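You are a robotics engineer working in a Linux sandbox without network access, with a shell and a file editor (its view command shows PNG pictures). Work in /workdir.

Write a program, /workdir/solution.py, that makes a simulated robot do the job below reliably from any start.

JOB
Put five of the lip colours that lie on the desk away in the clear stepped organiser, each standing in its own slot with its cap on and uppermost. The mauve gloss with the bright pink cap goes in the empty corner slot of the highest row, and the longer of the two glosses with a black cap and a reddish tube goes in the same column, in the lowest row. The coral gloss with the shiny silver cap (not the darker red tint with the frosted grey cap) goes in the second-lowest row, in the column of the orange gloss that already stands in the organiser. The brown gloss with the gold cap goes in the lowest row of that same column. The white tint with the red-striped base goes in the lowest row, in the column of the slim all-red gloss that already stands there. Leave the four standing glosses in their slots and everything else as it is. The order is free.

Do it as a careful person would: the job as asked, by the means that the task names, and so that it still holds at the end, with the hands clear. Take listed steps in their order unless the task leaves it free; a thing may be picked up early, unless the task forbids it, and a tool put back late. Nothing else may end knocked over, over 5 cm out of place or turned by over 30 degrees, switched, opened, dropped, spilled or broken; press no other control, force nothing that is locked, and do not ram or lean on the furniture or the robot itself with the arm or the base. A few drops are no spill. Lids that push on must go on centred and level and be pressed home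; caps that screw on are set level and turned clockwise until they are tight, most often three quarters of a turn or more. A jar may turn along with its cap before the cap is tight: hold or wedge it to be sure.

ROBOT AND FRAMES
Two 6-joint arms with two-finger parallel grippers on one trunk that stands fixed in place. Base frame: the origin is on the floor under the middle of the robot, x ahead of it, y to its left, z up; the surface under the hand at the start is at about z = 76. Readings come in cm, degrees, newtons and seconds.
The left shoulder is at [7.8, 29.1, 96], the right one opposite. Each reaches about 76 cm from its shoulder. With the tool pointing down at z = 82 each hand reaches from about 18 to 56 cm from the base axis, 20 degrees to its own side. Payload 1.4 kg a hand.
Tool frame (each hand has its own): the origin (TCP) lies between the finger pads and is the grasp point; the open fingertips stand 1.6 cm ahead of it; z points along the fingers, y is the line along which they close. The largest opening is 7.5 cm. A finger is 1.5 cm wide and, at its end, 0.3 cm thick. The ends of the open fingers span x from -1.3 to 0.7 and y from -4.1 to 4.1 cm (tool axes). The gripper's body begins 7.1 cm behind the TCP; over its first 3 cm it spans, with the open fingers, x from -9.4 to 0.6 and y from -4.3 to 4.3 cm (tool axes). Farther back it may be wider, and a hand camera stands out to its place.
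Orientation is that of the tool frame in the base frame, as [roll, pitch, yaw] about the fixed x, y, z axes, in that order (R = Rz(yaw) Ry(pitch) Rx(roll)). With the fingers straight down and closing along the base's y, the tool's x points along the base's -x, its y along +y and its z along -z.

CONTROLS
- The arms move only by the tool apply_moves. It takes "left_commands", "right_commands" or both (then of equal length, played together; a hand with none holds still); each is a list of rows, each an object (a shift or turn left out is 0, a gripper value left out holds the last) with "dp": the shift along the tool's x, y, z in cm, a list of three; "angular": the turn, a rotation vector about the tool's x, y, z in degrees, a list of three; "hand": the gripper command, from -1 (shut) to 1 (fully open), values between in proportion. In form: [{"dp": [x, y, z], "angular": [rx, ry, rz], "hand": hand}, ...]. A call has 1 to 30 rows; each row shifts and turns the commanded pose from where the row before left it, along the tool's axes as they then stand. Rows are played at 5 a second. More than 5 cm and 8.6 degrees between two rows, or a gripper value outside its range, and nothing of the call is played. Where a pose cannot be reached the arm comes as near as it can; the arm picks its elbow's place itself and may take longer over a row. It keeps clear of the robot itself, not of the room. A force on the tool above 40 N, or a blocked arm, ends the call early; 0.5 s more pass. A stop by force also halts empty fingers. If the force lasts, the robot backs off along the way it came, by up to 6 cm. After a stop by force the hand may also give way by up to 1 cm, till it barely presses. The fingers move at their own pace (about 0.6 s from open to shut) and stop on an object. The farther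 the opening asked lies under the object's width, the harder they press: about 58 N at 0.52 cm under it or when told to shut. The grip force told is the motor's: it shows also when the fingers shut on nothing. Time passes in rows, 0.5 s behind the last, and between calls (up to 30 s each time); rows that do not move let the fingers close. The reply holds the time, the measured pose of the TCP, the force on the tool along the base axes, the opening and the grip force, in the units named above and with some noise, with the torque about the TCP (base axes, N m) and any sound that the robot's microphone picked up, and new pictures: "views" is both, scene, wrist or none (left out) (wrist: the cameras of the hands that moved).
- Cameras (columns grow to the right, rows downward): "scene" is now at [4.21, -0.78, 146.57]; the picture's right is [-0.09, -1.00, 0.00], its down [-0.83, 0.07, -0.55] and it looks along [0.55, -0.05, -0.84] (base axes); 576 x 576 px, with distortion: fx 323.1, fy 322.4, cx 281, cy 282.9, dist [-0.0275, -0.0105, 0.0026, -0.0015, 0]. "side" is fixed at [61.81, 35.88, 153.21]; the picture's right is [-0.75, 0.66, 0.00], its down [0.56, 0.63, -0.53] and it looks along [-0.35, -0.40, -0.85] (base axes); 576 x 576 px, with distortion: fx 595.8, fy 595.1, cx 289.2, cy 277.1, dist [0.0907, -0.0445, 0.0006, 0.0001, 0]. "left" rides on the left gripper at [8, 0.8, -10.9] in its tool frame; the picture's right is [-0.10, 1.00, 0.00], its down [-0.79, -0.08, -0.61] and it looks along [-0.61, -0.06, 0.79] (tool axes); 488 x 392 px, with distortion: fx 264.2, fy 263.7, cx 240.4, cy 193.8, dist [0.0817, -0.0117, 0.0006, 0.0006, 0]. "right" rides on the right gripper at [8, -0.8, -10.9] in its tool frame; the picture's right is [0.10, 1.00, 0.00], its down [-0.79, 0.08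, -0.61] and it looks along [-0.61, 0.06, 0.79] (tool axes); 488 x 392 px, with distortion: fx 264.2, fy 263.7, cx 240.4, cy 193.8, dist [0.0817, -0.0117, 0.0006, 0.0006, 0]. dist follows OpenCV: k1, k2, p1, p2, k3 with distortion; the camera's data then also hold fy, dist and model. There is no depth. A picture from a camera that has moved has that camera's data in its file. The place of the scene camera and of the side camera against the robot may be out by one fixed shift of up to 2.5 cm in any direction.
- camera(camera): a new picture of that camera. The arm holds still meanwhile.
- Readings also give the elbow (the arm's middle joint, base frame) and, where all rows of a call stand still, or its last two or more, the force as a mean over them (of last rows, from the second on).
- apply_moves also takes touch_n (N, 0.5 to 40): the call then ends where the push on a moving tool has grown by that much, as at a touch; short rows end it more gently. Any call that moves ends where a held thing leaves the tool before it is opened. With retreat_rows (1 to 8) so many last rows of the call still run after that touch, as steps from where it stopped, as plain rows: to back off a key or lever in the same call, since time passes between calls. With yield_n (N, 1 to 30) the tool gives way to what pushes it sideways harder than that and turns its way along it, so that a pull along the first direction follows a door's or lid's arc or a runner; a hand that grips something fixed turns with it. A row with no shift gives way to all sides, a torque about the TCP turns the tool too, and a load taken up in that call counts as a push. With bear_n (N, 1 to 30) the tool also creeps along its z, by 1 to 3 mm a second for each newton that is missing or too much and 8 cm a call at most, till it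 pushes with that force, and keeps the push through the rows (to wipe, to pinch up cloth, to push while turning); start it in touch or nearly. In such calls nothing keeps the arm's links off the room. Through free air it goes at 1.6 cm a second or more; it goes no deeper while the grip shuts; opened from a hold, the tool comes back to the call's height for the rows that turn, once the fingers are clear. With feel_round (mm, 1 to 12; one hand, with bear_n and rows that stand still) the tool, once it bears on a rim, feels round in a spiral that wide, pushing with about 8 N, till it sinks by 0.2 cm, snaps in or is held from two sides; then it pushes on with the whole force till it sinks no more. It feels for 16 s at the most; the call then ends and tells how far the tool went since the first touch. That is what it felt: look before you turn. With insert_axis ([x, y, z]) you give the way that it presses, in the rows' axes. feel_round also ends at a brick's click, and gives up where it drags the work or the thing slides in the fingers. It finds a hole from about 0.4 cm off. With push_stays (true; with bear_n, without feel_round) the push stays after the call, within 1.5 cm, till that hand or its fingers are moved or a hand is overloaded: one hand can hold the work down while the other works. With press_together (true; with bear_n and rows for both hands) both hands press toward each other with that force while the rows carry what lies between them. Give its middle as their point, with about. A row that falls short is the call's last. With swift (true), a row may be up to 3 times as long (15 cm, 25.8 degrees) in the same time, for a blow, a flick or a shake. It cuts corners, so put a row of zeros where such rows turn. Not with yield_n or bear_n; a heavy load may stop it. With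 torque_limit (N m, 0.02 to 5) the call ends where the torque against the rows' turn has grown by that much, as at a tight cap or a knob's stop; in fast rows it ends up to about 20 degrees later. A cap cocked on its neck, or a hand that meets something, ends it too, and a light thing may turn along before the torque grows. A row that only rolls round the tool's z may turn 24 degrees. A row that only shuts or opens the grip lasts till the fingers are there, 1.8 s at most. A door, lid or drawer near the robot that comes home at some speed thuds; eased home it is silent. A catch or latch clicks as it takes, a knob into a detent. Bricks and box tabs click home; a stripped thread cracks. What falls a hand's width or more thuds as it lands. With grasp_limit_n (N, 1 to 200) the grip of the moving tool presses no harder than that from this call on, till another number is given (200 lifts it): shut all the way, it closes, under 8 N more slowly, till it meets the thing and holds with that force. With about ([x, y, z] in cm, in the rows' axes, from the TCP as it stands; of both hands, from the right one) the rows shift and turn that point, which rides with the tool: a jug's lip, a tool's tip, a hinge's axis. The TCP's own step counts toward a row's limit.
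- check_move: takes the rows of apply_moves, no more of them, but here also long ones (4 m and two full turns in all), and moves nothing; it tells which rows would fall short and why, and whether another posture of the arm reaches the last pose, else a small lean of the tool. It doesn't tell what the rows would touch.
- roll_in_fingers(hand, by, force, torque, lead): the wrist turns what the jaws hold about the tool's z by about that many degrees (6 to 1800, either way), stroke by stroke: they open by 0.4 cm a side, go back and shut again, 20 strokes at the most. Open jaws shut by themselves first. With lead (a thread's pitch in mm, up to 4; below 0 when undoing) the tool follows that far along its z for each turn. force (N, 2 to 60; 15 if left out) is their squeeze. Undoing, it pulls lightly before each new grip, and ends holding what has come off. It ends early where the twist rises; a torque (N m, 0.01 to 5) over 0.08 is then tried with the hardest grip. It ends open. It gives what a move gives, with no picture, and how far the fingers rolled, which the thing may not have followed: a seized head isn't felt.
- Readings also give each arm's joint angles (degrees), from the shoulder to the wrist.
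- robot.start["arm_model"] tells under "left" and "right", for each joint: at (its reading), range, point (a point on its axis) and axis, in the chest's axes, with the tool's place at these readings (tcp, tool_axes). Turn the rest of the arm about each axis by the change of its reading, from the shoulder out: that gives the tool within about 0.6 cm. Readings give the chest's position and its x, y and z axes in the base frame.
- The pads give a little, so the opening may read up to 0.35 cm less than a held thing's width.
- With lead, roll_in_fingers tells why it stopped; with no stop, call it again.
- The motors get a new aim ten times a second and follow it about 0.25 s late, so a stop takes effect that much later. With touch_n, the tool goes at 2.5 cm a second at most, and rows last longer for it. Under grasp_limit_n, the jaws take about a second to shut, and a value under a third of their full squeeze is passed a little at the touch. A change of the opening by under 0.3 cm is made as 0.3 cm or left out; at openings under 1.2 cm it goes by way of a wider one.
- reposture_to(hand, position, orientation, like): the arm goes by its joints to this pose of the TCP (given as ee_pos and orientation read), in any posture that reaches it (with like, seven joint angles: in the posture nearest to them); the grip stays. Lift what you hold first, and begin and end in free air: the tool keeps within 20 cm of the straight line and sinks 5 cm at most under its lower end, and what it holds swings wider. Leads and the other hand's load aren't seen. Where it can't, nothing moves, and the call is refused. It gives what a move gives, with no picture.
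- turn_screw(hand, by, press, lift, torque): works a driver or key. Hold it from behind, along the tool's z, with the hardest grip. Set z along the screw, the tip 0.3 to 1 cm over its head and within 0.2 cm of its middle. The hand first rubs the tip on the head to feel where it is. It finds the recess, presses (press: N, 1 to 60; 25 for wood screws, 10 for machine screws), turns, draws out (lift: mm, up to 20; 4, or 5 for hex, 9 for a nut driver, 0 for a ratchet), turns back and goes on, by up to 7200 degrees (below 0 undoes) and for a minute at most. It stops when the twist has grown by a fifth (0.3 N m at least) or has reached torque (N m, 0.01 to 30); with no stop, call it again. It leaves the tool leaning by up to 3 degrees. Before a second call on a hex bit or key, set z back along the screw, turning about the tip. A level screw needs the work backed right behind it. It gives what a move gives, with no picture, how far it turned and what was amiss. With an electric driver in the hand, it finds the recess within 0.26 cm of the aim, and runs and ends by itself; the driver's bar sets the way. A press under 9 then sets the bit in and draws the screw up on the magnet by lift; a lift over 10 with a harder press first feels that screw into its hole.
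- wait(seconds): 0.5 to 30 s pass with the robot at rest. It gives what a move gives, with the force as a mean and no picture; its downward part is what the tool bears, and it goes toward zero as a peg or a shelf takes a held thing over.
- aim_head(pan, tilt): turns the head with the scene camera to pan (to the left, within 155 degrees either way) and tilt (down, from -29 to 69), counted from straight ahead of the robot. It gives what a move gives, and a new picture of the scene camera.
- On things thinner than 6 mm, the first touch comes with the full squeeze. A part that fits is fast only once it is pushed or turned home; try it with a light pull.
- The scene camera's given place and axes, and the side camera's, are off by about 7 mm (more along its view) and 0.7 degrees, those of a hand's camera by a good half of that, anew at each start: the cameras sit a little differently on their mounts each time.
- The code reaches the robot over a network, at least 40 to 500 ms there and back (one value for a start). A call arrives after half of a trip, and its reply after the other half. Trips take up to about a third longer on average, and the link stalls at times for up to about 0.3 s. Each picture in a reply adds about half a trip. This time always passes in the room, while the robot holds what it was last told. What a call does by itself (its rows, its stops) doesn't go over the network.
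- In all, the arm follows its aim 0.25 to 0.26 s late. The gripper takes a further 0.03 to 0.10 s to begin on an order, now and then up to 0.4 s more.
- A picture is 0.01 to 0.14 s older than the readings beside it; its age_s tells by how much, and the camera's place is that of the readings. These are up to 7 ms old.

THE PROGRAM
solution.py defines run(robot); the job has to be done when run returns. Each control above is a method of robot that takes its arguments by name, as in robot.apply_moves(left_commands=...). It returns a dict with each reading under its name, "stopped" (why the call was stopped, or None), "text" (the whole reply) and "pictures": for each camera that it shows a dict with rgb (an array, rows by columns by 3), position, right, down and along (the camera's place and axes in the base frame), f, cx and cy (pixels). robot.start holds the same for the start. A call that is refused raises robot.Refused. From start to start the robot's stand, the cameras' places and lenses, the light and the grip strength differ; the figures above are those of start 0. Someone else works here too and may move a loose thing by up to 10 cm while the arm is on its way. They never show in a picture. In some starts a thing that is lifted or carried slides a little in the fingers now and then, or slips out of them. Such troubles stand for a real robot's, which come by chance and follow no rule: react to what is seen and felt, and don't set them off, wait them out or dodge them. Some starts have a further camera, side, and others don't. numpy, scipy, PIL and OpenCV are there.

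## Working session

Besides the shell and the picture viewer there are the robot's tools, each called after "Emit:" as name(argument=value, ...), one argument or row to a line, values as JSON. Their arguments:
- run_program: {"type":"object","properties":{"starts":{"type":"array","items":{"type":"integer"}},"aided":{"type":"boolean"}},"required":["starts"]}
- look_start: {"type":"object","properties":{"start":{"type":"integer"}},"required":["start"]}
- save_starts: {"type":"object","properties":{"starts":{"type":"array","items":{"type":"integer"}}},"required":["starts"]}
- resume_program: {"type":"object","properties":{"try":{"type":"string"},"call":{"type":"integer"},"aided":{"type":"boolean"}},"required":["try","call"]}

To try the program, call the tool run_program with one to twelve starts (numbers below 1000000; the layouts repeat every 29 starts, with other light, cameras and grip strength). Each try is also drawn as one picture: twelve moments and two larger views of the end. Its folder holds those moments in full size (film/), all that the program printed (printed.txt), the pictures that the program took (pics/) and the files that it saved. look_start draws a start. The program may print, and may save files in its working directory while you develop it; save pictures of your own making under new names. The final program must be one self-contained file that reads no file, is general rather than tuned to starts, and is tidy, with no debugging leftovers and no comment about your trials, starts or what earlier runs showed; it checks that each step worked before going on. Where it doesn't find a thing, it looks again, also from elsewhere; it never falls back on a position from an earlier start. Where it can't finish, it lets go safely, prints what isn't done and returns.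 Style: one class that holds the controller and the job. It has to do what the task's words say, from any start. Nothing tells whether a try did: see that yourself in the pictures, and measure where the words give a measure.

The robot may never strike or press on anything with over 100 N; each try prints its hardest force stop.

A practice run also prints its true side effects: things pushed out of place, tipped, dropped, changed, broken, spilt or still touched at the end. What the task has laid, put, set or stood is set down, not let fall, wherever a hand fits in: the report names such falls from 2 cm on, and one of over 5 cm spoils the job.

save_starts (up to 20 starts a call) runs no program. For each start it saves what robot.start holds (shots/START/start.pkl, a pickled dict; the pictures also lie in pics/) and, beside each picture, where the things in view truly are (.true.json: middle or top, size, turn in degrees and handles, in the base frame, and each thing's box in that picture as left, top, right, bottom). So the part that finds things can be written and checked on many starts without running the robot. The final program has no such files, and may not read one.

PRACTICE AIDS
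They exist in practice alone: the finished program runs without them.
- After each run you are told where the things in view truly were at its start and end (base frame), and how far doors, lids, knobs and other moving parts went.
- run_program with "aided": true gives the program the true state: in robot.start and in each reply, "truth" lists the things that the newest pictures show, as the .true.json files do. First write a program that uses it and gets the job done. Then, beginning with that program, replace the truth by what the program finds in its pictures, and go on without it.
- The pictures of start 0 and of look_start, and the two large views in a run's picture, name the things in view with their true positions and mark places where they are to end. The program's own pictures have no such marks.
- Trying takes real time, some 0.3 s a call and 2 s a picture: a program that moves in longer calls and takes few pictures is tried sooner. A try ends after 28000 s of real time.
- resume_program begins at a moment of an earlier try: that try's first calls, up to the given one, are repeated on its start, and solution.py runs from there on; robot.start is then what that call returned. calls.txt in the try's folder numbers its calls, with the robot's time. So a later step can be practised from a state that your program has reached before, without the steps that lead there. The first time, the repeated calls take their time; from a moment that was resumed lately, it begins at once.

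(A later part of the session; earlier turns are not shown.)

Emit:
run_program(
  starts=[3,2],
  aided=true,
)

```text
start 3: the program ran to its end; ended at 130 s after 54 calls; force stops 0; side effects: none; picture: runs/011_start3/film.png
truly, at the start (base frame, cm): pink-cap lip gloss middle [42.6, 16.0, 76.7], turned -90.0 degrees; back row first slot top [73.6, 7.5, 78.7], turned -91.0 degrees; silver-cap lip gloss middle [41.2, -8.0, 76.8], turned -90.0 degrees; second row sixth slot top [68.3, -4.9, 77.1], turned -91.0 degrees; long red black-cap lip gloss middle [41.4, 8.0, 76.8], turned -90.0 degrees; front row first slot top [66.1, 7.7, 76.3], turned -91.0 degrees; red-striped lip tint middle [41.8, 0.0, 76.9], turned -90.0 degrees; front row fourth slot top [65.9, 0.2, 76.3], turned -91.0 degrees; gold-cap lip gloss middle [42.6, -16.0, 76.8], turned -90.0 degrees; front row sixth slot top [65.8, -4.8, 76.3], turned -91.0 degrees; silver-cap lip gloss cap middle [43.9, -8.0, 76.8], turned -90.0 degrees; long red black-cap lip gloss cap middle [43.9, 8.0, 76.8], turned -90.0 degrees; gold-cap lip gloss cap middle [44.8, -16.0, 76.8], turned -90.0 degrees; red-striped lip tint cap middle [44.7, 0.0, 76.9], turned -90.0 degrees; pink-cap lip gloss cap middle [45.5, 16.0, 76.7], turned -90.0 degrees; black lipstick middle [56.8, 8.5, 77.0], turned -166.0 degrees
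truly, at the end (base frame, cm): pink-cap lip gloss middle [42.6, 16.0, 76.7], turned -90.0 degrees; back row first slot top [73.6, 7.5, 78.7], turned -91.0 degrees; silver-cap lip gloss middle [41.2, -8.0, 76.8], turned -90.0 degrees; second row sixth slot top [68.3, -4.9, 77.1], turned -91.0 degrees; long red black-cap lip gloss middle [41.4, 8.0, 76.8], turned -90.0 degrees; front row first slot top [66.1, 7.7, 76.3], turned -91.0 degrees; red-striped lip tint middle [41.8, 0.0, 76.9], turned -90.0 degrees; front row fourth slot top [65.9, 0.2, 76.3], turned -91.0 degrees; gold-cap lip gloss middle [42.6, -16.0, 76.8], turned -90.0 degrees; front row sixth slot top [65.8, -4.8, 76.3], turned -91.0 degrees; gold-cap lip gloss cap middle [44.8, -16.0, 76.8], turned -90.0 degrees; pink-cap lip gloss cap middle [45.5, 16.0, 76.7], turned -90.0 degrees; teal hair claw middle [61.8, -45.9, 78.7], turned -86.0 degrees; long red black-cap lip gloss cap middle [43.9, 8.0, 76.8], turned -90.0 degrees

start 2: the program ran to its end; ended at 121 s after 54 calls; force stops 0; side effects: none; picture: runs/011_start2/film.png
truly, at the start (base frame, cm): pink-cap lip gloss middle [37.6, 21.0, 76.7], turned -90.0 degrees; back row first slot top [68.6, 12.5, 78.7], turned -91.0 degrees; silver-cap lip gloss middle [36.2, -3.0, 76.8], turned -90.0 degrees; second row sixth slot top [63.3, 0.1, 77.1], turned -91.0 degrees; long red black-cap lip gloss middle [36.4, 13.0, 76.8], turned -90.0 degrees; front row first slot top [61.1, 12.7, 76.3], turned -91.0 degrees; red-striped lip tint middle [36.9, 5.0, 76.9], turned -90.0 degrees; front row fourth slot top [60.9, 5.2, 76.3], turned -91.0 degrees; gold-cap lip gloss middle [37.6, -11.0, 76.8], turned -90.0 degrees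; front row sixth slot top [60.8, 0.2, 76.3], turned -91.0 degrees; silver-cap lip gloss cap middle [38.9, -3.0, 76.8], turned -90.0 degrees; gold-cap lip gloss cap middle [39.8, -11.0, 76.8], turned -90.0 degrees; red-striped lip tint cap middle [39.7, 5.0, 76.9], turned -90.0 degrees; long red black-cap lip gloss cap middle [38.9, 13.0, 76.8], turned -90.0 degrees; pink-cap lip gloss cap middle [40.5, 21.0, 76.7], turned -90.0 degrees; purple lip cream middle [53.1, -2.3, 76.8], turned -13.0 degrees
truly, at the end (base frame, cm): pink-cap lip gloss middle [37.6, 21.0, 76.7], turned -90.0 degrees; back row first slot top [68.6, 12.5, 78.7], turned -91.0 degrees; silver-cap lip gloss middle [36.2, -3.0, 76.8], turned -90.0 degrees; second row sixth slot top [63.3, 0.1, 77.1], turned -91.0 degrees; long red black-cap lip gloss middle [36.4, 13.0, 76.8], turned -90.0 degrees; front row first slot top [61.1, 12.7, 76.3], turned -91.0 degrees; red-striped lip tint middle [36.9, 5.0, 76.9], turned -90.0 degrees; front row fourth slot top [60.9, 5.2, 76.3], turned -91.0 degrees; gold-cap lip gloss middle [37.6, -11.0, 76.8], turned -90.0 degrees; front row sixth slot top [60.8, 0.2, 76.3], turned -91.0 degrees; pink-cap lip gloss cap middle [40.5, 21.0, 76.7], turned -90.0 degrees; long red black-cap lip gloss cap middle [38.9, 13.0, 76.8], turned -90.0 degrees; teal hair claw middle [56.8, -40.9, 78.7], turned -86.0 degrees; gold-cap lip gloss cap middle [39.8, -11.0, 76.8], turned -90.0 degrees; teal hair claw jaw middle [58.8, -40.7, 78.0], turned to -0.0 degrees (shut 0.0, open 50.0); maroon hair claw middle [58.1, -29.1, 78.8], turned -98.0 degrees
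truly, parts that move: teal hair claw jaw turns from 0 (shut) to 50 (open) degrees: -0 at the start, -0 to -0 on the way, -0 at the end
```

```bash
cd /workdir; cat runs/011_start3/log.txt runs/011_start2/log.txt | grep -v "^#" | sed 's/\[ */[/g; s/  */ /g'
```

```text
 watch right 0 0.49 true [-0. 0. -0.] [0. 0. 0.] read [-0. 0. 0.] [0. -0. -0.] [27.0, 54.2, 0.0, 43.9, 42.2, 76.9, -16.1]
 watch right 0.5 0.48 true [0.06 0.02 0.02] [-0.09 0.15 -0. ] read [0.11 0. 0.06] [-0.03 0.2 0.07] [27.0, 54.2, 0.0, 44.0, 42.3, 76.9, -16.1]
 watch right 0.5 0.48 true [0.1 0.04 0.05] [-0.1 0.17 0. ] read [0.14 0.02 0.08] [-0.03 0.2 0.07] [27.0, 54.2, 0.0, 44.1, 42.3, 76.8, -16.1]
 watch right 1 0.47 true [0.12 0.05 0.07] [-0.15 0.26 0.02] read [0.2 0.05 0.08] [-0.13 0.3 0.07] [27.0, 54.2, 0.0, 44.1, 42.3, 76.8, -16.1]
 watch right 2 0.47 true [0.18 0.07 0.1 ] [-0.2 0.29 0. ] read [0.24 0.06 0.11] [-0.13 0.4 0.07] [27.0, 54.3, 0.0, 44.1, 42.3, 76.8, -16.1]
 watch right 4 0.47 true [0.25 0.12 0.14] [-0.19 0.35 0.01] read [0.26 0.1 0.17] [-0.13 0.4 0.07] [27.0, 54.3, 0.0, 44.2, 42.3, 76.8, -16.1]
 watch right 10 0.46 true [0.31 0.18 0.19] [-0.34 0.7 0.08] read [0.38 0.14 0.24] [-0.23 0.6 0.07] [27.1, 54.3, 0.0, 44.3, 42.3, 76.8, -16.1]
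 hover right 0 0.55 true [-0. -0. 0.] [-0. 0. -0.] read [0. 0. -0.] [-0. -0. -0.] [24.8, 48.8, 0.0, 72.4, 3.8, 91.9, 1.4]
 hover right 0.5 0.54 true [-0.01 0.03 0. ] [0.03 -0.04 -0.01] read [-0.06 0.02 0.02] [-0. -0.1 -0. ] [24.8, 48.9, 0.0, 72.2, 3.8, 91.9, 1.4]
 hover right 1 0.55 true [-0.02 0.04 0.01] [0. -0.09 -0.03] read [-0.08 0.04 0.03] [-0. -0.2 -0. ] [24.8, 48.9, 0.0, 72.2, 3.8, 91.8, 1.4]
 hover right 4 0.56 true [-0.04 0.07 0.02] [-0.04 -0.11 -0.04] read [-0.1 0.06 0.04] [-0. -0.2 -0. ] [24.8, 48.9, 0.0, 72.2, 3.8, 91.8, 1.4]
 watch left 0 0.53 true [0. -0. 0.] [-0. 0. -0.] read [0. -0. 0.] [0. -0. 0.] [22.2, 46.4, 0.0, 59.2, 36.7, 73.7, -19.8]
 watch left 0.5 0.53 true [-0.01 -0.01 0.01] [0.02 0.01 0.03] read [0.01 -0. 0.02] [0.1 -0. 0. ] [22.2, 46.5, 0.0, 59.2, 36.7, 73.7, -19.8]
 watch left 0.5 0.53 true [-0. -0.01 0.02] [0.04 -0.02 0.04] read [0.01 -0.01 0.02] [0.1 -0. 0. ] [22.2, 46.5, 0.0, 59.2, 36.7, 73.7, -19.8]
 watch left 1 0.53 true [0.01 -0.03 0.04] [0.03 -0.07 0.07] read [0.01 -0.01 0.03] [0.1 -0. 0. ] [22.2, 46.5, 0.0, 59.2, 36.7, 73.7, -19.9]
 watch left 2 0.54 true [0.01 -0.04 0.05] [0.03 -0.09 0.1 ] read [0. -0.02 0.04] [0.1 -0. 0. ] [22.2, 46.5, 0.0, 59.1, 36.7, 73.7, -19.9]
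 watch left 4 0.53 true [-0. -0.05 0.07] [0.07 -0.06 0.1 ] read [0. -0.03 0.06] [0.1 -0. 0. ] [22.2, 46.5, 0.0, 59.1, 36.7, 73.7, -19.9]
 watch left 10 0.54 true [-0.01 -0.09 0.1 ] [0.1 -0.04 0.12] read [0. -0.04 0.09] [0.17 0.1 0.08] [22.2, 46.6, 0.0, 59.1, 36.7, 73.7, -19.9]
 hover left 0 0.54 true [0. 0. 0.] [-0. 0. 0.] read [-0. 0. 0.] [-0. 0. 0.] [19.0, 44.6, 0.0, 79.8, 0.1, 87.4, -2.3]
 hover left 0.5 0.56 true [-0.01 -0.02 0. ] [0.01 -0.08 0.04] read [-0.04 -0.03 0.05] [-0. -0.1 -0. ] [19.1, 44.7, 0.0, 79.6, 0.1, 87.4, -2.3]
 hover left 1 0.55 true [-0.04 -0.03 0.02] [0.06 -0.06 0.02] read [-0.06 -0.05 0.07] [-0. -0.1 -0. ] [19.1, 44.8, 0.0, 79.6, 0.1, 87.4, -2.3]
 hover left 4 0.53 true [-0.07 -0.05 0.03] [0.08 -0.11 0.07] read [-0.1 -0.08 0.09] [0.08 -0.1 0.06] [19.1, 44.8, 0.0, 79.5, 0.1, 87.4, -2.3]
 watch right 0 0.57 true [-0. 0. -0.] [-0. -0. -0.] read [0. 0. 0.] [0. 0. -0.] [33.0, 45.3, 0.0, 61.2, 34.1, 80.9, -11.3]
 watch right 0.5 0.57 true [-0.02 -0.01 0.01] [-0.08 -0.01 0. ] read [-0.02 -0. 0. ] [0. 0. -0.] [33.0, 45.3, 0.0, 61.2, 34.1, 80.9, -11.3]
 watch right 0.5 0.56 true [-0.03 0.01 0.01] [-0.04 -0.01 -0.03] read [-0.02 0.01 0.01] [0. 0. -0.] [33.1, 45.3, 0.0, 61.2, 34.1, 80.9, -11.3]
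 watch right 1 0.58 true [-0.05 0.03 0.01] [0.01 -0.02 0. ] read [-0.04 0.01 0. ] [0. 0. -0.] [33.1, 45.3, 0.0, 61.1, 34.1, 80.9, -11.3]
 watch right 2 0.57 true [-0.05 0.03 0.03] [-0.07 -0.08 -0.06] read [-0.05 0.02 0.02] [0. 0. -0.] [33.1, 45.3, 0.0, 61.1, 34.1, 80.9, -11.3]
 watch right 4 0.55 true [-0.07 0.05 0.05] [-0.06 -0.12 -0.07] read [-0.07 0.02 0.02] [0. -0.1 0. ] [33.1, 45.4, 0.0, 61.0, 34.1, 80.8, -11.3]
 watch right 10 0.56 true [-0.12 0.1 0.06] [-0.07 -0.08 -0.1 ] read [-0.11 0.04 0.04] [0.04 -0.1 -0.08] [33.1, 45.4, 0.0, 61.0, 34.1, 80.8, -11.4]
 hover right 0 0.47 true [-0. -0. -0.] [0. -0. 0.] read [0. 0. -0.] [0. -0. 0.] [30.3, 41.7, 0.0, 85.6, -2.4, 96.0, 4.2]
 hover right 0.5 0.50 true [0.01 0.02 -0.01] [0.02 -0.05 -0.02] read [-0. 0.01 0. ] [0. -0. 0.] [30.3, 41.7, 0.0, 85.5, -2.4, 96.0, 4.2]
 hover right 1 0.51 true [0. 0.03 -0.02] [0.07 -0.03 -0.02] read [-0.01 0.01 0.01] [0. -0. 0.] [30.3, 41.8, 0.0, 85.5, -2.4, 96.0, 4.2]
 hover right 4 0.50 true [-0. 0.05 0. ] [0.02 -0.03 -0.03] read [-0.01 0.02 0.02] [-0.08 0. -0.06] [30.3, 41.8, 0.0, 85.5, -2.4, 96.0, 4.2]
 watch left 0 0.49 true [0. -0. 0.] [-0. 0. -0.] read [-0. -0. 0.] [0. -0. 0.] [20.4, 31.6, 0.0, 86.1, 25.7, 73.0, -21.4]
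 watch left 0.5 0.49 true [0. -0.01 0.01] [-0.01 -0.02 0.03] read [-0.01 0.01 0. ] [0. -0. 0.] [20.4, 31.6, 0.0, 86.1, 25.7, 72.9, -21.4]
 watch left 0.5 0.49 true [0. -0.01 0.01] [0.01 -0.04 0.04] read [-0. 0. 0.02] [0. -0. 0.] [20.5, 31.6, 0.0, 86.0, 25.7, 72.9, -21.4]
 watch left 1 0.49 true [0. -0.01 0.03] [0.04 -0.06 0.04] read [-0.01 -0.01 0.02] [0.06 0. 0.08] [20.5, 31.6, 0.0, 86.0, 25.7, 72.9, -21.4]
 watch left 2 0.49 true [0. -0.02 0.03] [0.04 -0.06 0.08] read [-0.01 -0.01 0.02] [0.06 0. 0.08] [20.5, 31.6, 0.0, 86.0, 25.7, 72.9, -21.4]
 watch left 4 0.49 true [-0.01 -0.03 0.04] [0.07 -0.05 0.08] read [-0.01 -0.02 0.04] [0.06 0. 0.08] [20.5, 31.7, 0.0, 86.0, 25.7, 72.9, -21.4]
 watch left 10 0.50 true [0. -0.07 0.08] [0.06 -0.13 0.14] read [-0.01 -0.05 0.07] [0.06 0. 0.08] [20.5, 31.7, 0.0, 86.0, 25.6, 72.9, -21.5]
 hover left 0 0.32 true [0. 0. -0.] [0. -0. 0.] read [0. 0. -0.] [-0. -0. 0.] [18.0, 33.2, 0.0, 99.3, -8.1, 86.1, -2.7]
 hover left 0.5 0.32 true [0. -0.03 -0.01] [-0.07 -0.02 -0. ] read [-0.01 -0.01 0.01] [-0. -0. 0.] [18.0, 33.2, 0.0, 99.3, -8.1, 86.1, -2.7]
 hover left 1 0.32 true [0.01 -0.04 -0. ] [-0.03 -0.06 0.03] read [-0. -0.01 0.02] [-0. -0. 0.] [18.0, 33.3, 0.0, 99.3, -8.1, 86.1, -2.7]
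 hover left 4 0.33 true [0.01 -0.08 0. ] [-0.1 -0.09 0.04] read [-0.01 -0.03 0.03] [0.08 -0. 0.06] [18.0, 33.3, 0.0, 99.3, -8.2, 86.1, -2.7]
```

```bash
cd /workdir && ls dev runs shots | head -120 && wc -l dev/*.py
```

```text
dev:
base.py
build.sh
core.py
devwrap.py
e1.py
e2.py
fits.pkl
kin.py
lib.py
mont.py
obs.pkl
ov_aided.py
ov_creep.py
ov_fric.py
ov_touch.py
p1_geom.py
p2_rack.py
p3_tubes.py
p4_job.py
sheet.py
show.py
summ.py
t1.py
t10.py
t11.py
t12.py
t13.py
t2.py
t3.py
t4.py
t5.py
t6.py
t7.py
t8.py
t9.py
vis.py

runs:
003_start0
004_start0
004_start1
004_start2
004_start3
005_start0
006_start0
006_start2
007_start3
008_start0
009_start0
009_start3
010_start1
010_start2
010_start4
010_start7
011_start2
011_start3

shots:
0
1
10
11
12
13
14
15
16
17
18
19
2
20
21
22
23
24
25
26
27
28
29
3
30
31
4
5
6
7
8
9
    64 dev/base.py
   922 dev/core.py
   113 dev/devwrap.py
    20 dev/e1.py
    36 dev/e2.py
    66 dev/kin.py
    21 dev/lib.py
    11 dev/mont.py
    23 dev/ov_aided.py
    27 dev/ov_creep.py
    17 dev/ov_fric.py
    18 dev/ov_touch.py
   257 dev/p1_geom.py
   135 dev/p2_rack.py
    44 dev/p3_tubes.py
   486 dev/p4_job.py
    15 dev/sheet.py
     4 dev/show.py
     9 dev/summ.py
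    16 dev/t1.py
    35 dev/t10.py
    18 dev/t11.py
     9 dev/t12.py
    16 dev/t13.py
    25 dev/t2.py
    43 dev/t3.py
    21 dev/t4.py
     8 dev/t5.py
    15 dev/t6.py
    18 dev/t7.py
    23 dev/t8.py
    19 dev/t9.py
   145 dev/vis.py
  2699 total
```

```bash
cd /workdir && cat dev/p1_geom.py dev/p2_rack.py dev/p3_tubes.py
```

```text
"""Put five lip colours away, cap uppermost, in their slots of the clear stepped organiser.

Lengths are in cm and angles in radians unless a name or call says degrees.
A pose is a 4x4 matrix; a tube is the 2x3 array of its bottom and top points.
"""
import itertools
from collections import namedtuple

import cv2
import numpy as np
from numpy.lib.stride_tricks import sliding_window_view
from scipy.optimize import least_squares, minimize
from scipy.spatial.transform import Rotation

UP = np.array([0.0, 0.0, 1.0])
HANDS = ("left", "right")
SIDE = {"left": 1, "right": -1}
OTHER = {"left": "right", "right": "left"}

# A band is a stretch of a tube, counted from its bottom, with its tone against the desk:
# brightness, red over green, blue over green.
Band = namedtuple("Band", "start end tone")
Gloss = namedtuple("Gloss", "name length radius grip body cap")
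PINK = Gloss("mauve gloss with the pink cap", 12.45, 0.70, 6.6,
             Band(0.15, 9.1, (0.50, 0.19, 0.01)), Band(9.1, 12.45, (0.98, 0.29, 0.09)))
LONG_RED = Gloss("long gloss with the black cap", 10.05, 0.80, 7.1,
                 Band(0.55, 6.1, (0.62, 0.36, -0.03)), Band(6.1, 10.05, (0.22, 0.02, -0.04)))
CORAL = Gloss("coral gloss with the silver cap", 10.1, 0.75, 6.9,
              Band(0.65, 5.7, (0.68, 0.45, -0.07)), Band(5.7, 10.1, (1.00, 0.03, -0.04)))
BROWN = Gloss("brown gloss with the gold cap", 7.9, 0.82, 6.1,
              Band(0.15, 4.7, (0.37, 0.10, -0.09)), Band(4.7, 7.9, (0.58, 0.18, -0.46)))
WHITE = Gloss("white tint with the striped base", 7.7, 0.90, 5.9,
              Band(0.6, 3.1, (0.85, 0.45, -0.07)), Band(3.1, 7.7, (1.08, 0.01, -0.03)))
GLOSSES = (PINK, LONG_RED, CORAL, BROWN, WHITE)

# The organiser in its own frame: x from the lowest row to the highest, z up from the desk.
PITCH = 2.5
WALL_X = np.array([-5.04, -2.5, 0.0, 2.5, 5.05])
WALL_Y = PITCH * np.arange(3, -4, -1)
RIM_Z = np.array([2.5, 3.49, 4.51, 5.53, 6.26])
FLOOR_Z = np.array([0.3, 1.1, 1.9, 2.7])
ROWS, COLUMNS = len(WALL_X) - 1, len(WALL_Y) - 1

# What the running estimate holds: each arm's joint offsets and the sway (turn, shift) of its tool
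# that they leave unexplained, the head camera's error (turn, shift), the organiser's x, y and yaw,
# and the desk's height.
OFFSETS = {"left": slice(0, 6), "right": slice(6, 12)}
SWAY = {"left": slice(12, 18), "right": slice(18, 24)}
HEAD, RACK, DESK = slice(24, 30), slice(30, 33), 33
OFFSET_SPREAD = np.radians([0.6, 3.0, 5.0, 4.0, 1.5, 3.5])
SWAY_SPREAD = np.repeat([0.008, 0.15], 3)
HEAD_SPREAD = np.repeat([0.013, 1.6], 3)
RACK_SPREAD, RACK_NUDGE = np.array([12.0, 12.0, 0.4]), np.array([0.3, 0.3, 0.015])
DESK_HEIGHT, DESK_SPREAD = 76.0, 0.3

# The gripper: where in its tool frame it holds a tube, its opening and its force in N.
PAD = np.array([0.0, 0.0, 1.0])
FULL_OPENING, GRIP_FORCE = 7.5, 45
UNDERSIDE = np.array([[x, y, z] for x, z in ((0, 1), (-3, -2), (-6, -5), (-9.4, -7.1), (-9.4, -10)) for y in (-4, 0, 4)])
STILL = {"dp": [0, 0, 0]}
LOOK_HEIGHTS, HOVER = (7.5, 3.0), 2.2

Arm = namedtuple("Arm", "at limits points axes tool wrist links sign zero")
Grip = namedtuple("Grip", "along dip turn lean")
View = namedtuple("View", "rgb pose focal centre dist")


# ---------------------------------------------------------------- geometry

def unit(v):
    return v / np.maximum(np.linalg.norm(v, axis=-1, keepdims=True), 1e-12)


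def rot(vector):
    return cv2.Rodrigues(np.asarray(vector, float))[0]


def rotvec(matrix):
    return Rotation.from_matrix(matrix[:3, :3]).as_rotvec()


def heading(yaw):
    return np.array([np.cos(yaw), np.sin(yaw), 0.0])


def make_pose(axes, position):
    pose = np.eye(4)
    pose[:3, :3], pose[:3, 3] = axes, position
    return pose


def shift(vector):
    return make_pose(np.eye(3), vector)


def nudge(turn_and_shift):
    return make_pose(rot(turn_and_shift[:3]), turn_and_shift[3:])


def turn_about(vector, point):
    axes = rot(vector)
    return make_pose(axes, point - axes @ point)


def carry(pose, points):
    return np.asarray(points, float) @ pose[:3, :3].T + pose[:3, 3]


def tool_axes(yaw, dip):
    """Fingers pointing along yaw and dip below level, closing level, camera underneath."""
    z = np.cos(dip) * heading(yaw) - np.sin(dip) * UP
    x = -np.sin(dip) * heading(yaw) - np.cos(dip) * UP
    return np.c_[x, np.cross(z, x), z]


def between(start, goal, share):
    turn = rotvec(start[:3, :3].T @ goal[:3, :3])
    return make_pose(start[:3, :3] @ rot(share * turn), start[:3, 3] + share * (goal[:3, 3] - start[:3, 3]))


def yaw_of(vector):
    return np.arctan2(vector[1], vector[0])


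def axis_of(tube):
    return unit(tube[1] - tube[0])


def lying_tube(gloss, middle, yaw):
    return middle + np.outer([-0.5, 0.5], gloss.length * heading(yaw))


def fingertips(opening):
    """The corners of the two fingers' ends, those on the camera's side first."""
    return np.array([[x, side * (opening / 2 + 0.2), 1.55] for x in (0.62, -0.5) for side in (-1, 1)])


# ---------------------------------------------------------------- arm kinematics

def build_arm(model, chest):
    used = [i for i, (low, high) in enumerate(model["range"]) if high > low]
    points = carry(chest, np.array(model["point"])[used])
    axes = unit(np.array(model["axis"])[used]) @ chest[:3, :3].T
    tool = chest @ make_pose(rot(rotvec(np.array(model["tool_axes"]).T)), model["tcp"])
    wrist = points[5] + axes[5] * ((points[4] - points[5]) @ axes[5])
    links = np.linalg.norm(np.diff([*points[1:4], wrist], axis=0), axis=1)
    sign = np.sign([axes[0, 2], 1, 1, 1, axes[4] @ np.cross(tool[:3, 2], axes[1]), axes[5] @ tool[:3, 2]])
    arm = Arm(np.radians(model["at"])[used], np.radians(model["range"])[used], points, axes, tool,
              carry(np.linalg.inv(tool), wrist), links, sign, np.zeros(6))
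    return arm._replace(zero=arm.at - inverse(arm, tool))


def forward(arm, joints):
    pose = np.eye(4)
    for point, axis, angle in zip(arm.points, arm.axes, joints - arm.at):
        pose = pose @ turn_about(axis * angle, point)
    return pose @ arm.tool


def inverse(arm, pose):
    """Elbow-up joint angles for a tool pose; the elbow comes out straight if it is too far."""
    wrist = carry(pose, arm.wrist) - arm.points[0]
    yaw = yaw_of(wrist)
    out, across = heading(yaw), heading(yaw + np.pi / 2)
    x, z = pose[:3, 0], pose[:3, 2]
    dip = np.arctan2(-z[2], z @ out)
    upper, fore, last = arm.links
    shoulder = arm.points[1] - arm.points[0]
    far = wrist @ out - np.hypot(*shoulder[:2]) - last * np.cos(dip)
    high = wrist[2] - shoulder[2] + last * np.sin(dip)
    bend = np.arccos(np.clip((far ** 2 + high ** 2 - upper ** 2 - fore ** 2) / (2 * upper * fore), -1, 1))
    lift = -np.arctan2(high, far) - np.arctan2(fore * np.sin(bend), upper + fore * np.cos(bend))
    level = -np.sin(dip) * out - np.cos(dip) * UP
    roll = np.arctan2(x @ np.cross(z, level), x @ level)
    side = np.arcsin(np.clip(z @ across, -1, 1))
    return arm.zero + arm.sign * np.array([yaw, lift, bend, dip - lift - bend, side, roll])


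def room_left(arm, joints):
    """Degrees to the nearest joint limit or to an almost straight elbow."""
    stretch = joints[2] - arm.zero[2] - np.radians(14)
    return np.degrees(min(stretch, *(joints - arm.limits[:, 0]), *(arm.limits[:, 1] - joints)))


def rows_between(start, goal):
    """Rows that take the command from one pose to another, within the limits of a row."""
    whole = np.linalg.inv(start) @ goal
    count = int(max(np.linalg.norm(whole[:3, 3]) / 4.8, np.linalg.norm(rotvec(whole)) / 0.145)) + 1
    poses = [between(start, goal, share) for share in np.linspace(0, 1, count + 1)]
    steps = [np.linalg.inv(before) @ after for before, after in zip(poses, poses[1:])]
    return [{"dp": step[:3, 3].tolist(), "angular": np.degrees(rotvec(step)).tolist()} for step in steps]


# ---------------------------------------------------------------- cameras

def view_of(picture):
    axes = rot(rotvec(np.c_[picture["right"], picture["down"], picture["along"]]))
    return View(np.asarray(picture["rgb"], np.float32), make_pose(axes, picture["position"]),
                np.array([picture["f"], picture.get("fy", picture["f"])]),
                np.array([picture["cx"], picture["cy"]]), np.array(picture.get("dist", np.zeros(5))))


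def distort(view, flat):
    x, y = flat[..., 0], flat[..., 1]
    k1, k2, p1, p2, k3 = view.dist
    r2 = np.minimum(x * x + y * y, 2.5)
    gain = 1 + r2 * (k1 + r2 * (k2 + r2 * k3))
    return np.stack([x * gain + 2 * p1 * x * y + p2 * (r2 + 2 * x * x),
                     y * gain + 2 * p2 * x * y + p1 * (r2 + 2 * y * y)], -1)


def project(view, points):
    local = (points - view.pose[:3, 3]) @ view.pose[:3, :3]
    return distort(view, local[..., :2] / np.maximum(local[..., 2:], 0.1)) * view.focal + view.centre


def rays(view, pixels):
    seen = (np.asarray(pixels, float) - view.centre) / view.focal
    flat = seen.copy()
    for _ in range(8):
        flat += seen - distort(view, flat)
    return unit(np.concatenate([flat, np.ones_like(flat[..., :1])], -1)) @ view.pose[:3, :3].T


def in_picture(view, pixels, margin=3):
    return ((pixels > margin) & (pixels < np.array(view.rgb.shape[1::-1]) - 1 - margin)).all(-1)


def sample(image, pixels):
    """The image between its pixels; zero outside it."""
    flat = np.asarray(pixels, np.float32).reshape(-1, 2)
    width = min(len(flat), 4096)
    rows = np.pad(flat, ((0, -len(flat) % width), (0, 0))).reshape(-1, width, 2)
    values = cv2.remap(image, rows, None, cv2.INTER_LINEAR).reshape(-1, *image.shape[2:])
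    return values[:len(flat)].reshape(pixels.shape[:-1] + image.shape[2:])


def blur(image, sigma):
    return cv2.GaussianBlur(image, (0, 0), sigma)


def jacobian(function, x, step=1e-4):
    value = function(x)
    return value, np.stack([(function(x + step * e) - value) / step for e in np.eye(len(x))], -1)


def find_fingertip(view, expected, half=45, zoom=4):
    """Pixel of the point of the dark blade that reaches up into the picture near the expected pixel."""
    left, top = np.round(expected).astype(int) - half
    window = blur(view.rgb.mean(2), 0.7)[top:top + 3 * half, left:left + 2 * half]
    window = cv2.resize(window, None, fx=zoom, fy=zoom, interpolation=cv2.INTER_CUBIC)
    level = (np.percentile(window[-30 * zoom:], 15) + np.percentile(window[:50 * zoom], 60)) / 2
    _, labels, stats, _ = cv2.connectedComponentsWithStats((window < level).astype(np.uint8))
    blade = labels == 1 + stats[1:, cv2.CC_STAT_AREA].argmax()
    row = blade.any(1).argmax()
    column = np.nonzero(blade[row:row + 10])[1].mean()
    return np.array([left, top]) + (np.array([column, row]) + 0.5) / zoom - 0.5


# ---------------------------------------------------------------- seeing the organiser

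def rim_model():
    """Points along the organiser's bright edges, their directions, and which of them are real.

    The others continue the grid by one slot all round, where nothing should be seen.
    """
    xs = np.r_[WALL_X[0] - PITCH, WALL_X, WALL_X[-1] + PITCH]
    ys = np.r_[WALL_Y[0] + PITCH, WALL_Y, WALL_Y[-1] - PITCH]
    zs = np.r_[2 * RIM_Z[0] - RIM_Z[1], RIM_Z, RIM_Z[-1] + 1]
    edges = []
    for i, j in itertools.product(range(len(xs)), range(len(ys))):
        corner = np.array([xs[i], ys[j], zs[i]])
        on_row, on_column = 0 < i <= len(WALL_X), 0 < j <= len(WALL_Y)
        if on_column and i <= len(WALL_X):
            edges.append((corner, [xs[i + 1], ys[j], zs[i + 1]], 0 < i <= ROWS))
        if 0 < i <= ROWS and j <= len(WALL_Y):
            edges.append((corner, [xs[i], ys[j + 1], zs[i]], 0 < j <= COLUMNS))
        if on_row and j in (1, len(WALL_Y)):
            edges.append((corner, corner - 2.5 * UP, True))
    starts, ends, real = (np.array(part) for part in zip(*edges))
    points = starts[:, None] + np.array([0.25, 0.5, 0.75])[:, None] * (ends - starts)[:, None]
    return points.reshape(-1, 3), unit(ends - starts).repeat(3, 0), real.repeat(3)


RIM_POINTS, RIM_DIRECTIONS, RIM_REAL = rim_model()
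RIM_MIDDLE = RIM_POINTS[RIM_REAL].mean(0)


def slot_floor(row, column):
    return np.array([WALL_X[row:row + 2].mean(), WALL_Y[column:column + 2].mean(), FLOOR_Z[row]])


def curvature(view):
    """Second derivatives of the picture's brightness, in which thin bright lines stand out."""
    grey = blur(np.log(view.rgb.mean(2) + 20), 1.1)
    return -np.dstack([cv2.Sobel(grey, -1, 2, 0, ksize=1), cv2.Sobel(grey, -1, 1, 1, ksize=1) / 4,
                       cv2.Sobel(grey, -1, 0, 2, ksize=1)]) / 0.016


def rim_pixels(view, which=RIM_REAL):
    """Pixels and line normals of the rim points, for a view placed in the organiser's frame."""
    pixels = project(view, RIM_POINTS[which])
    along = unit(project(view, RIM_POINTS[which] + 0.1 * RIM_DIRECTIONS[which]) - pixels)
    return pixels, along[:, ::-1] * [-1, 1]


def line_strength(curves, pixels, normals):
    along = normals[..., ::-1] * [-1, 1]
    mean = sum(sample(curves, pixels + step * along) for step in (-2, 0, 2)) / 3
    nx, ny = normals[..., 0], normals[..., 1]
    return mean[..., 0] * nx * nx + 2 * mean[..., 1] * nx * ny + mean[..., 2] * ny * ny


def nearest_rims(view, curves, reach):
    """For each rim point the pixel of the bright line nearby, the line's normal and a weight."""
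    pixels, normals = rim_pixels(view)
    steps = np.arange(-reach, reach + 0.1, 0.5)
    strength = line_strength(curves, pixels[:, None] + steps[:, None] * normals[:, None], normals[:, None])
    strength = np.minimum(strength, 3 + 0.1 * strength) * np.exp(-0.25 * (steps / reach) ** 2)
    best = np.clip(strength.argmax(1), 1, len(steps) - 2)
    before, peak, after = (strength[np.arange(len(best)), best + k] for k in (-1, 0, 1))
    offset = steps[best] + np.clip(0.25 * (before - after) / np.minimum(before - 2 * peak + after, -1e-6), -0.5, 0.5)
    return pixels + offset[:, None] * normals, normals, np.clip(peak, 0, 1) * in_picture(view, pixels)


def rim_misses(view, found):
    pixels, normals, _ = found
    return ((project(view, RIM_POINTS[RIM_REAL]) - pixels) * normals).sum(1)


def fit_rims(view, curves, reaches, spread=(0.1, 2.0)):
    """Move the view, by about spread (turn, shift), until the rims lie on the picture's lines."""
    def moved(x):
        return view._replace(pose=view.pose @ nudge(x))

    x, stiffness = np.zeros(6), np.repeat(spread, 3) ** -2.0
    for reach in reaches:
        found = nearest_rims(moved(x), curves, reach)
        for _ in range(3):
            miss, slope = jacobian(lambda x: rim_misses(moved(x), found), x)
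            weight = found[2] / (1 + (4 * miss / reach) ** 2)
            x = x - np.linalg.solve(slope.T @ (slope * weight[:, None]) + np.diag(stiffness),
                                    slope.T @ (weight * miss) + stiffness * x)
    return moved(x)


def rim_evidence(view, curves):
    """Evidence that the organiser is where this view puts it, and the share of its visible rims that show."""
    pixels, normals = rim_pixels(view, slice(None))
    shown = np.clip(line_strength(curves, pixels, normals), -1, 1).reshape(-1, 3).mean(1)
    grey = view.rgb.mean(2)
    visible = in_picture(view, pixels) & (sample(grey, pixels) > 0.45 * np.percentile(grey, 75))
    visible, real = visible.reshape(-1, 3).all(1), RIM_REAL[::3]
    inside, outside = shown[visible & real], shown[visible & ~real]
    evidence = (inside - 0.3).sum() - np.maximum(outside - 0.3, 0).sum()
    return evidence / real.sum(), inside.sum() / max(len(inside), 4)


def search_rims(views, curves, window, keep=10):
    """The best fit of the rims that starts from any of these guesses at one picture's view."""
    across, skew = (curves[..., 0] - curves[..., 2]) / 2, curves[..., 1]
    size = np.hypot(across, skew) + 1e-6
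    strength = np.clip((curves[..., 0] + curves[..., 2]) / 2 + size, 0, 1) * np.minimum(size, 0.5)
    lines = blur(np.dstack([across, skew]) * (strength / size)[..., None], 1.2)
    lines = np.pad(lines, ((window,) * 2, (window,) * 2, (0, 0)))
    windows = sliding_window_view(lines, (2 * window + 1,) * 2, (0, 1))[..., ::2, ::2]
    guesses = []
    for view in views:
        pixels, normals = rim_pixels(view)
        seen = in_picture(view, pixels)
        (u, v), (nx, ny) = np.round(pixels[seen]).astype(int).T, normals[seen].T
        weights = np.c_[nx * nx - ny * ny, 2 * nx * ny].astype(np.float32)
        match = np.tensordot(weights, windows[v, u], 2)
        offset = 2 * np.array(np.unravel_index(match.argmax(), match.shape))[::-1] - window
        guesses.append((match.max(), project(view, RIM_MIDDLE) + offset, view))
    guesses.sort(key=lambda guess: -guess[0])
    fits, tried = [], []
    for _, middle, view in guesses:
        if len(tried) < keep and all(np.linalg.norm(middle - other) > 4 for other in tried):
            tried.append(middle)
            eye = view.pose[:3, 3]
            aimed = turn_about(np.cross(rays(view, middle), unit(RIM_MIDDLE - eye)), eye) @ view.pose
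            fits.append(fit_rims(view._replace(pose=aimed), curves, (5, 4, 3, 2, 2)))
    best = max(fits, key=lambda view: rim_evidence(view, curves))
    for _ in range(4):
        steps = [(PITCH * i, PITCH * j, i) for i in (-1, 0, 1) for j in (-1, 0, 1) if i or j]
        fits = [fit_rims(best._replace(pose=shift(step) @ best.pose), curves, (3, 2, 2)) for step in steps]
        rival = max(fits, key=lambda view: rim_evidence(view, curves))
        if rim_evidence(rival, curves) <= rim_evidence(best, curves):
            break
        best = rival
    return best


# ---------------------------------------------------------------- seeing the desk and the tubes

MAP_CORNER, MAP_STEP, MAP_SHAPE = np.array([10.0, -56.0]), 0.25, (290, 448)


def level_grid(corner, step, shape, height):
    """Points at one height, with x growing down the rows and y along the columns."""
    return np.dstack([*(corner[:, None, None] + step * np.indices(shape)), np.full(shape, height)])


def desk_colour(image, step):
    """The bare desk's colour, as it changes smoothly under a picture taken from above."""
    small = cv2.resize(image, None, fx=2 * step, fy=2 * step, interpolation=cv2.INTER_AREA)
    grey = small.mean(2)
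    colour = np.ones_like(small) * np.median(small[grey >= np.median(grey[grey > 0])], axis=0)
    for tolerance, width in ((0.4, 12), (0.15, 6), (0.08, 4)):
        ratio = small / colour
        bare = ((abs(ratio.mean(2) - 1) < tolerance) & (np.ptp(ratio, axis=2) < 0.12 * ratio.mean(2)))
        bare = np.dstack([bare] * 3).astype(np.float32)
        colour = (blur(small * bare, width) + 0.01 * colour) / (blur(bare, width) + 0.01)
    return cv2.resize(colour, image.shape[1::-1])


def tones(ratio):
    """Brightness, red over green and blue over green of colours given as a share of the desk's."""
    grey = ratio.mean(-1)
    red, green, blue = np.moveaxis(ratio, -1, 0) / (grey + 0.3)
    return np.stack([grey, red - green, blue - green], -1)


def bare_desk(view, height):
    image = sample(view.rgb, project(view, level_grid(MAP_CORNER, MAP_STEP, MAP_SHAPE, height)))
    tone = tones(blur(image, 1.2) / desk_colour(image, MAP_STEP))
    return (np.abs(tone - [1, 0, 0]) < [0.16, 0.07, 0.07]).all(2).astype(np.uint8)


def clearance(bare, points, tube, margin):
    """Distance on the desk's map from these points to anything but this tube."""
    ends = np.round((tube[:, :2] - MAP_CORNER) / MAP_STEP).astype(int)[:, ::-1].tolist()
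    bare = cv2.line(bare.copy(), *ends, 1, int(2 * margin / MAP_STEP))
    distance = cv2.distanceTransform(bare, cv2.DIST_L2, 5) * MAP_STEP
    return sample(distance, (points[..., 1::-1] - MAP_CORNER[::-1]) / MAP_STEP)
```

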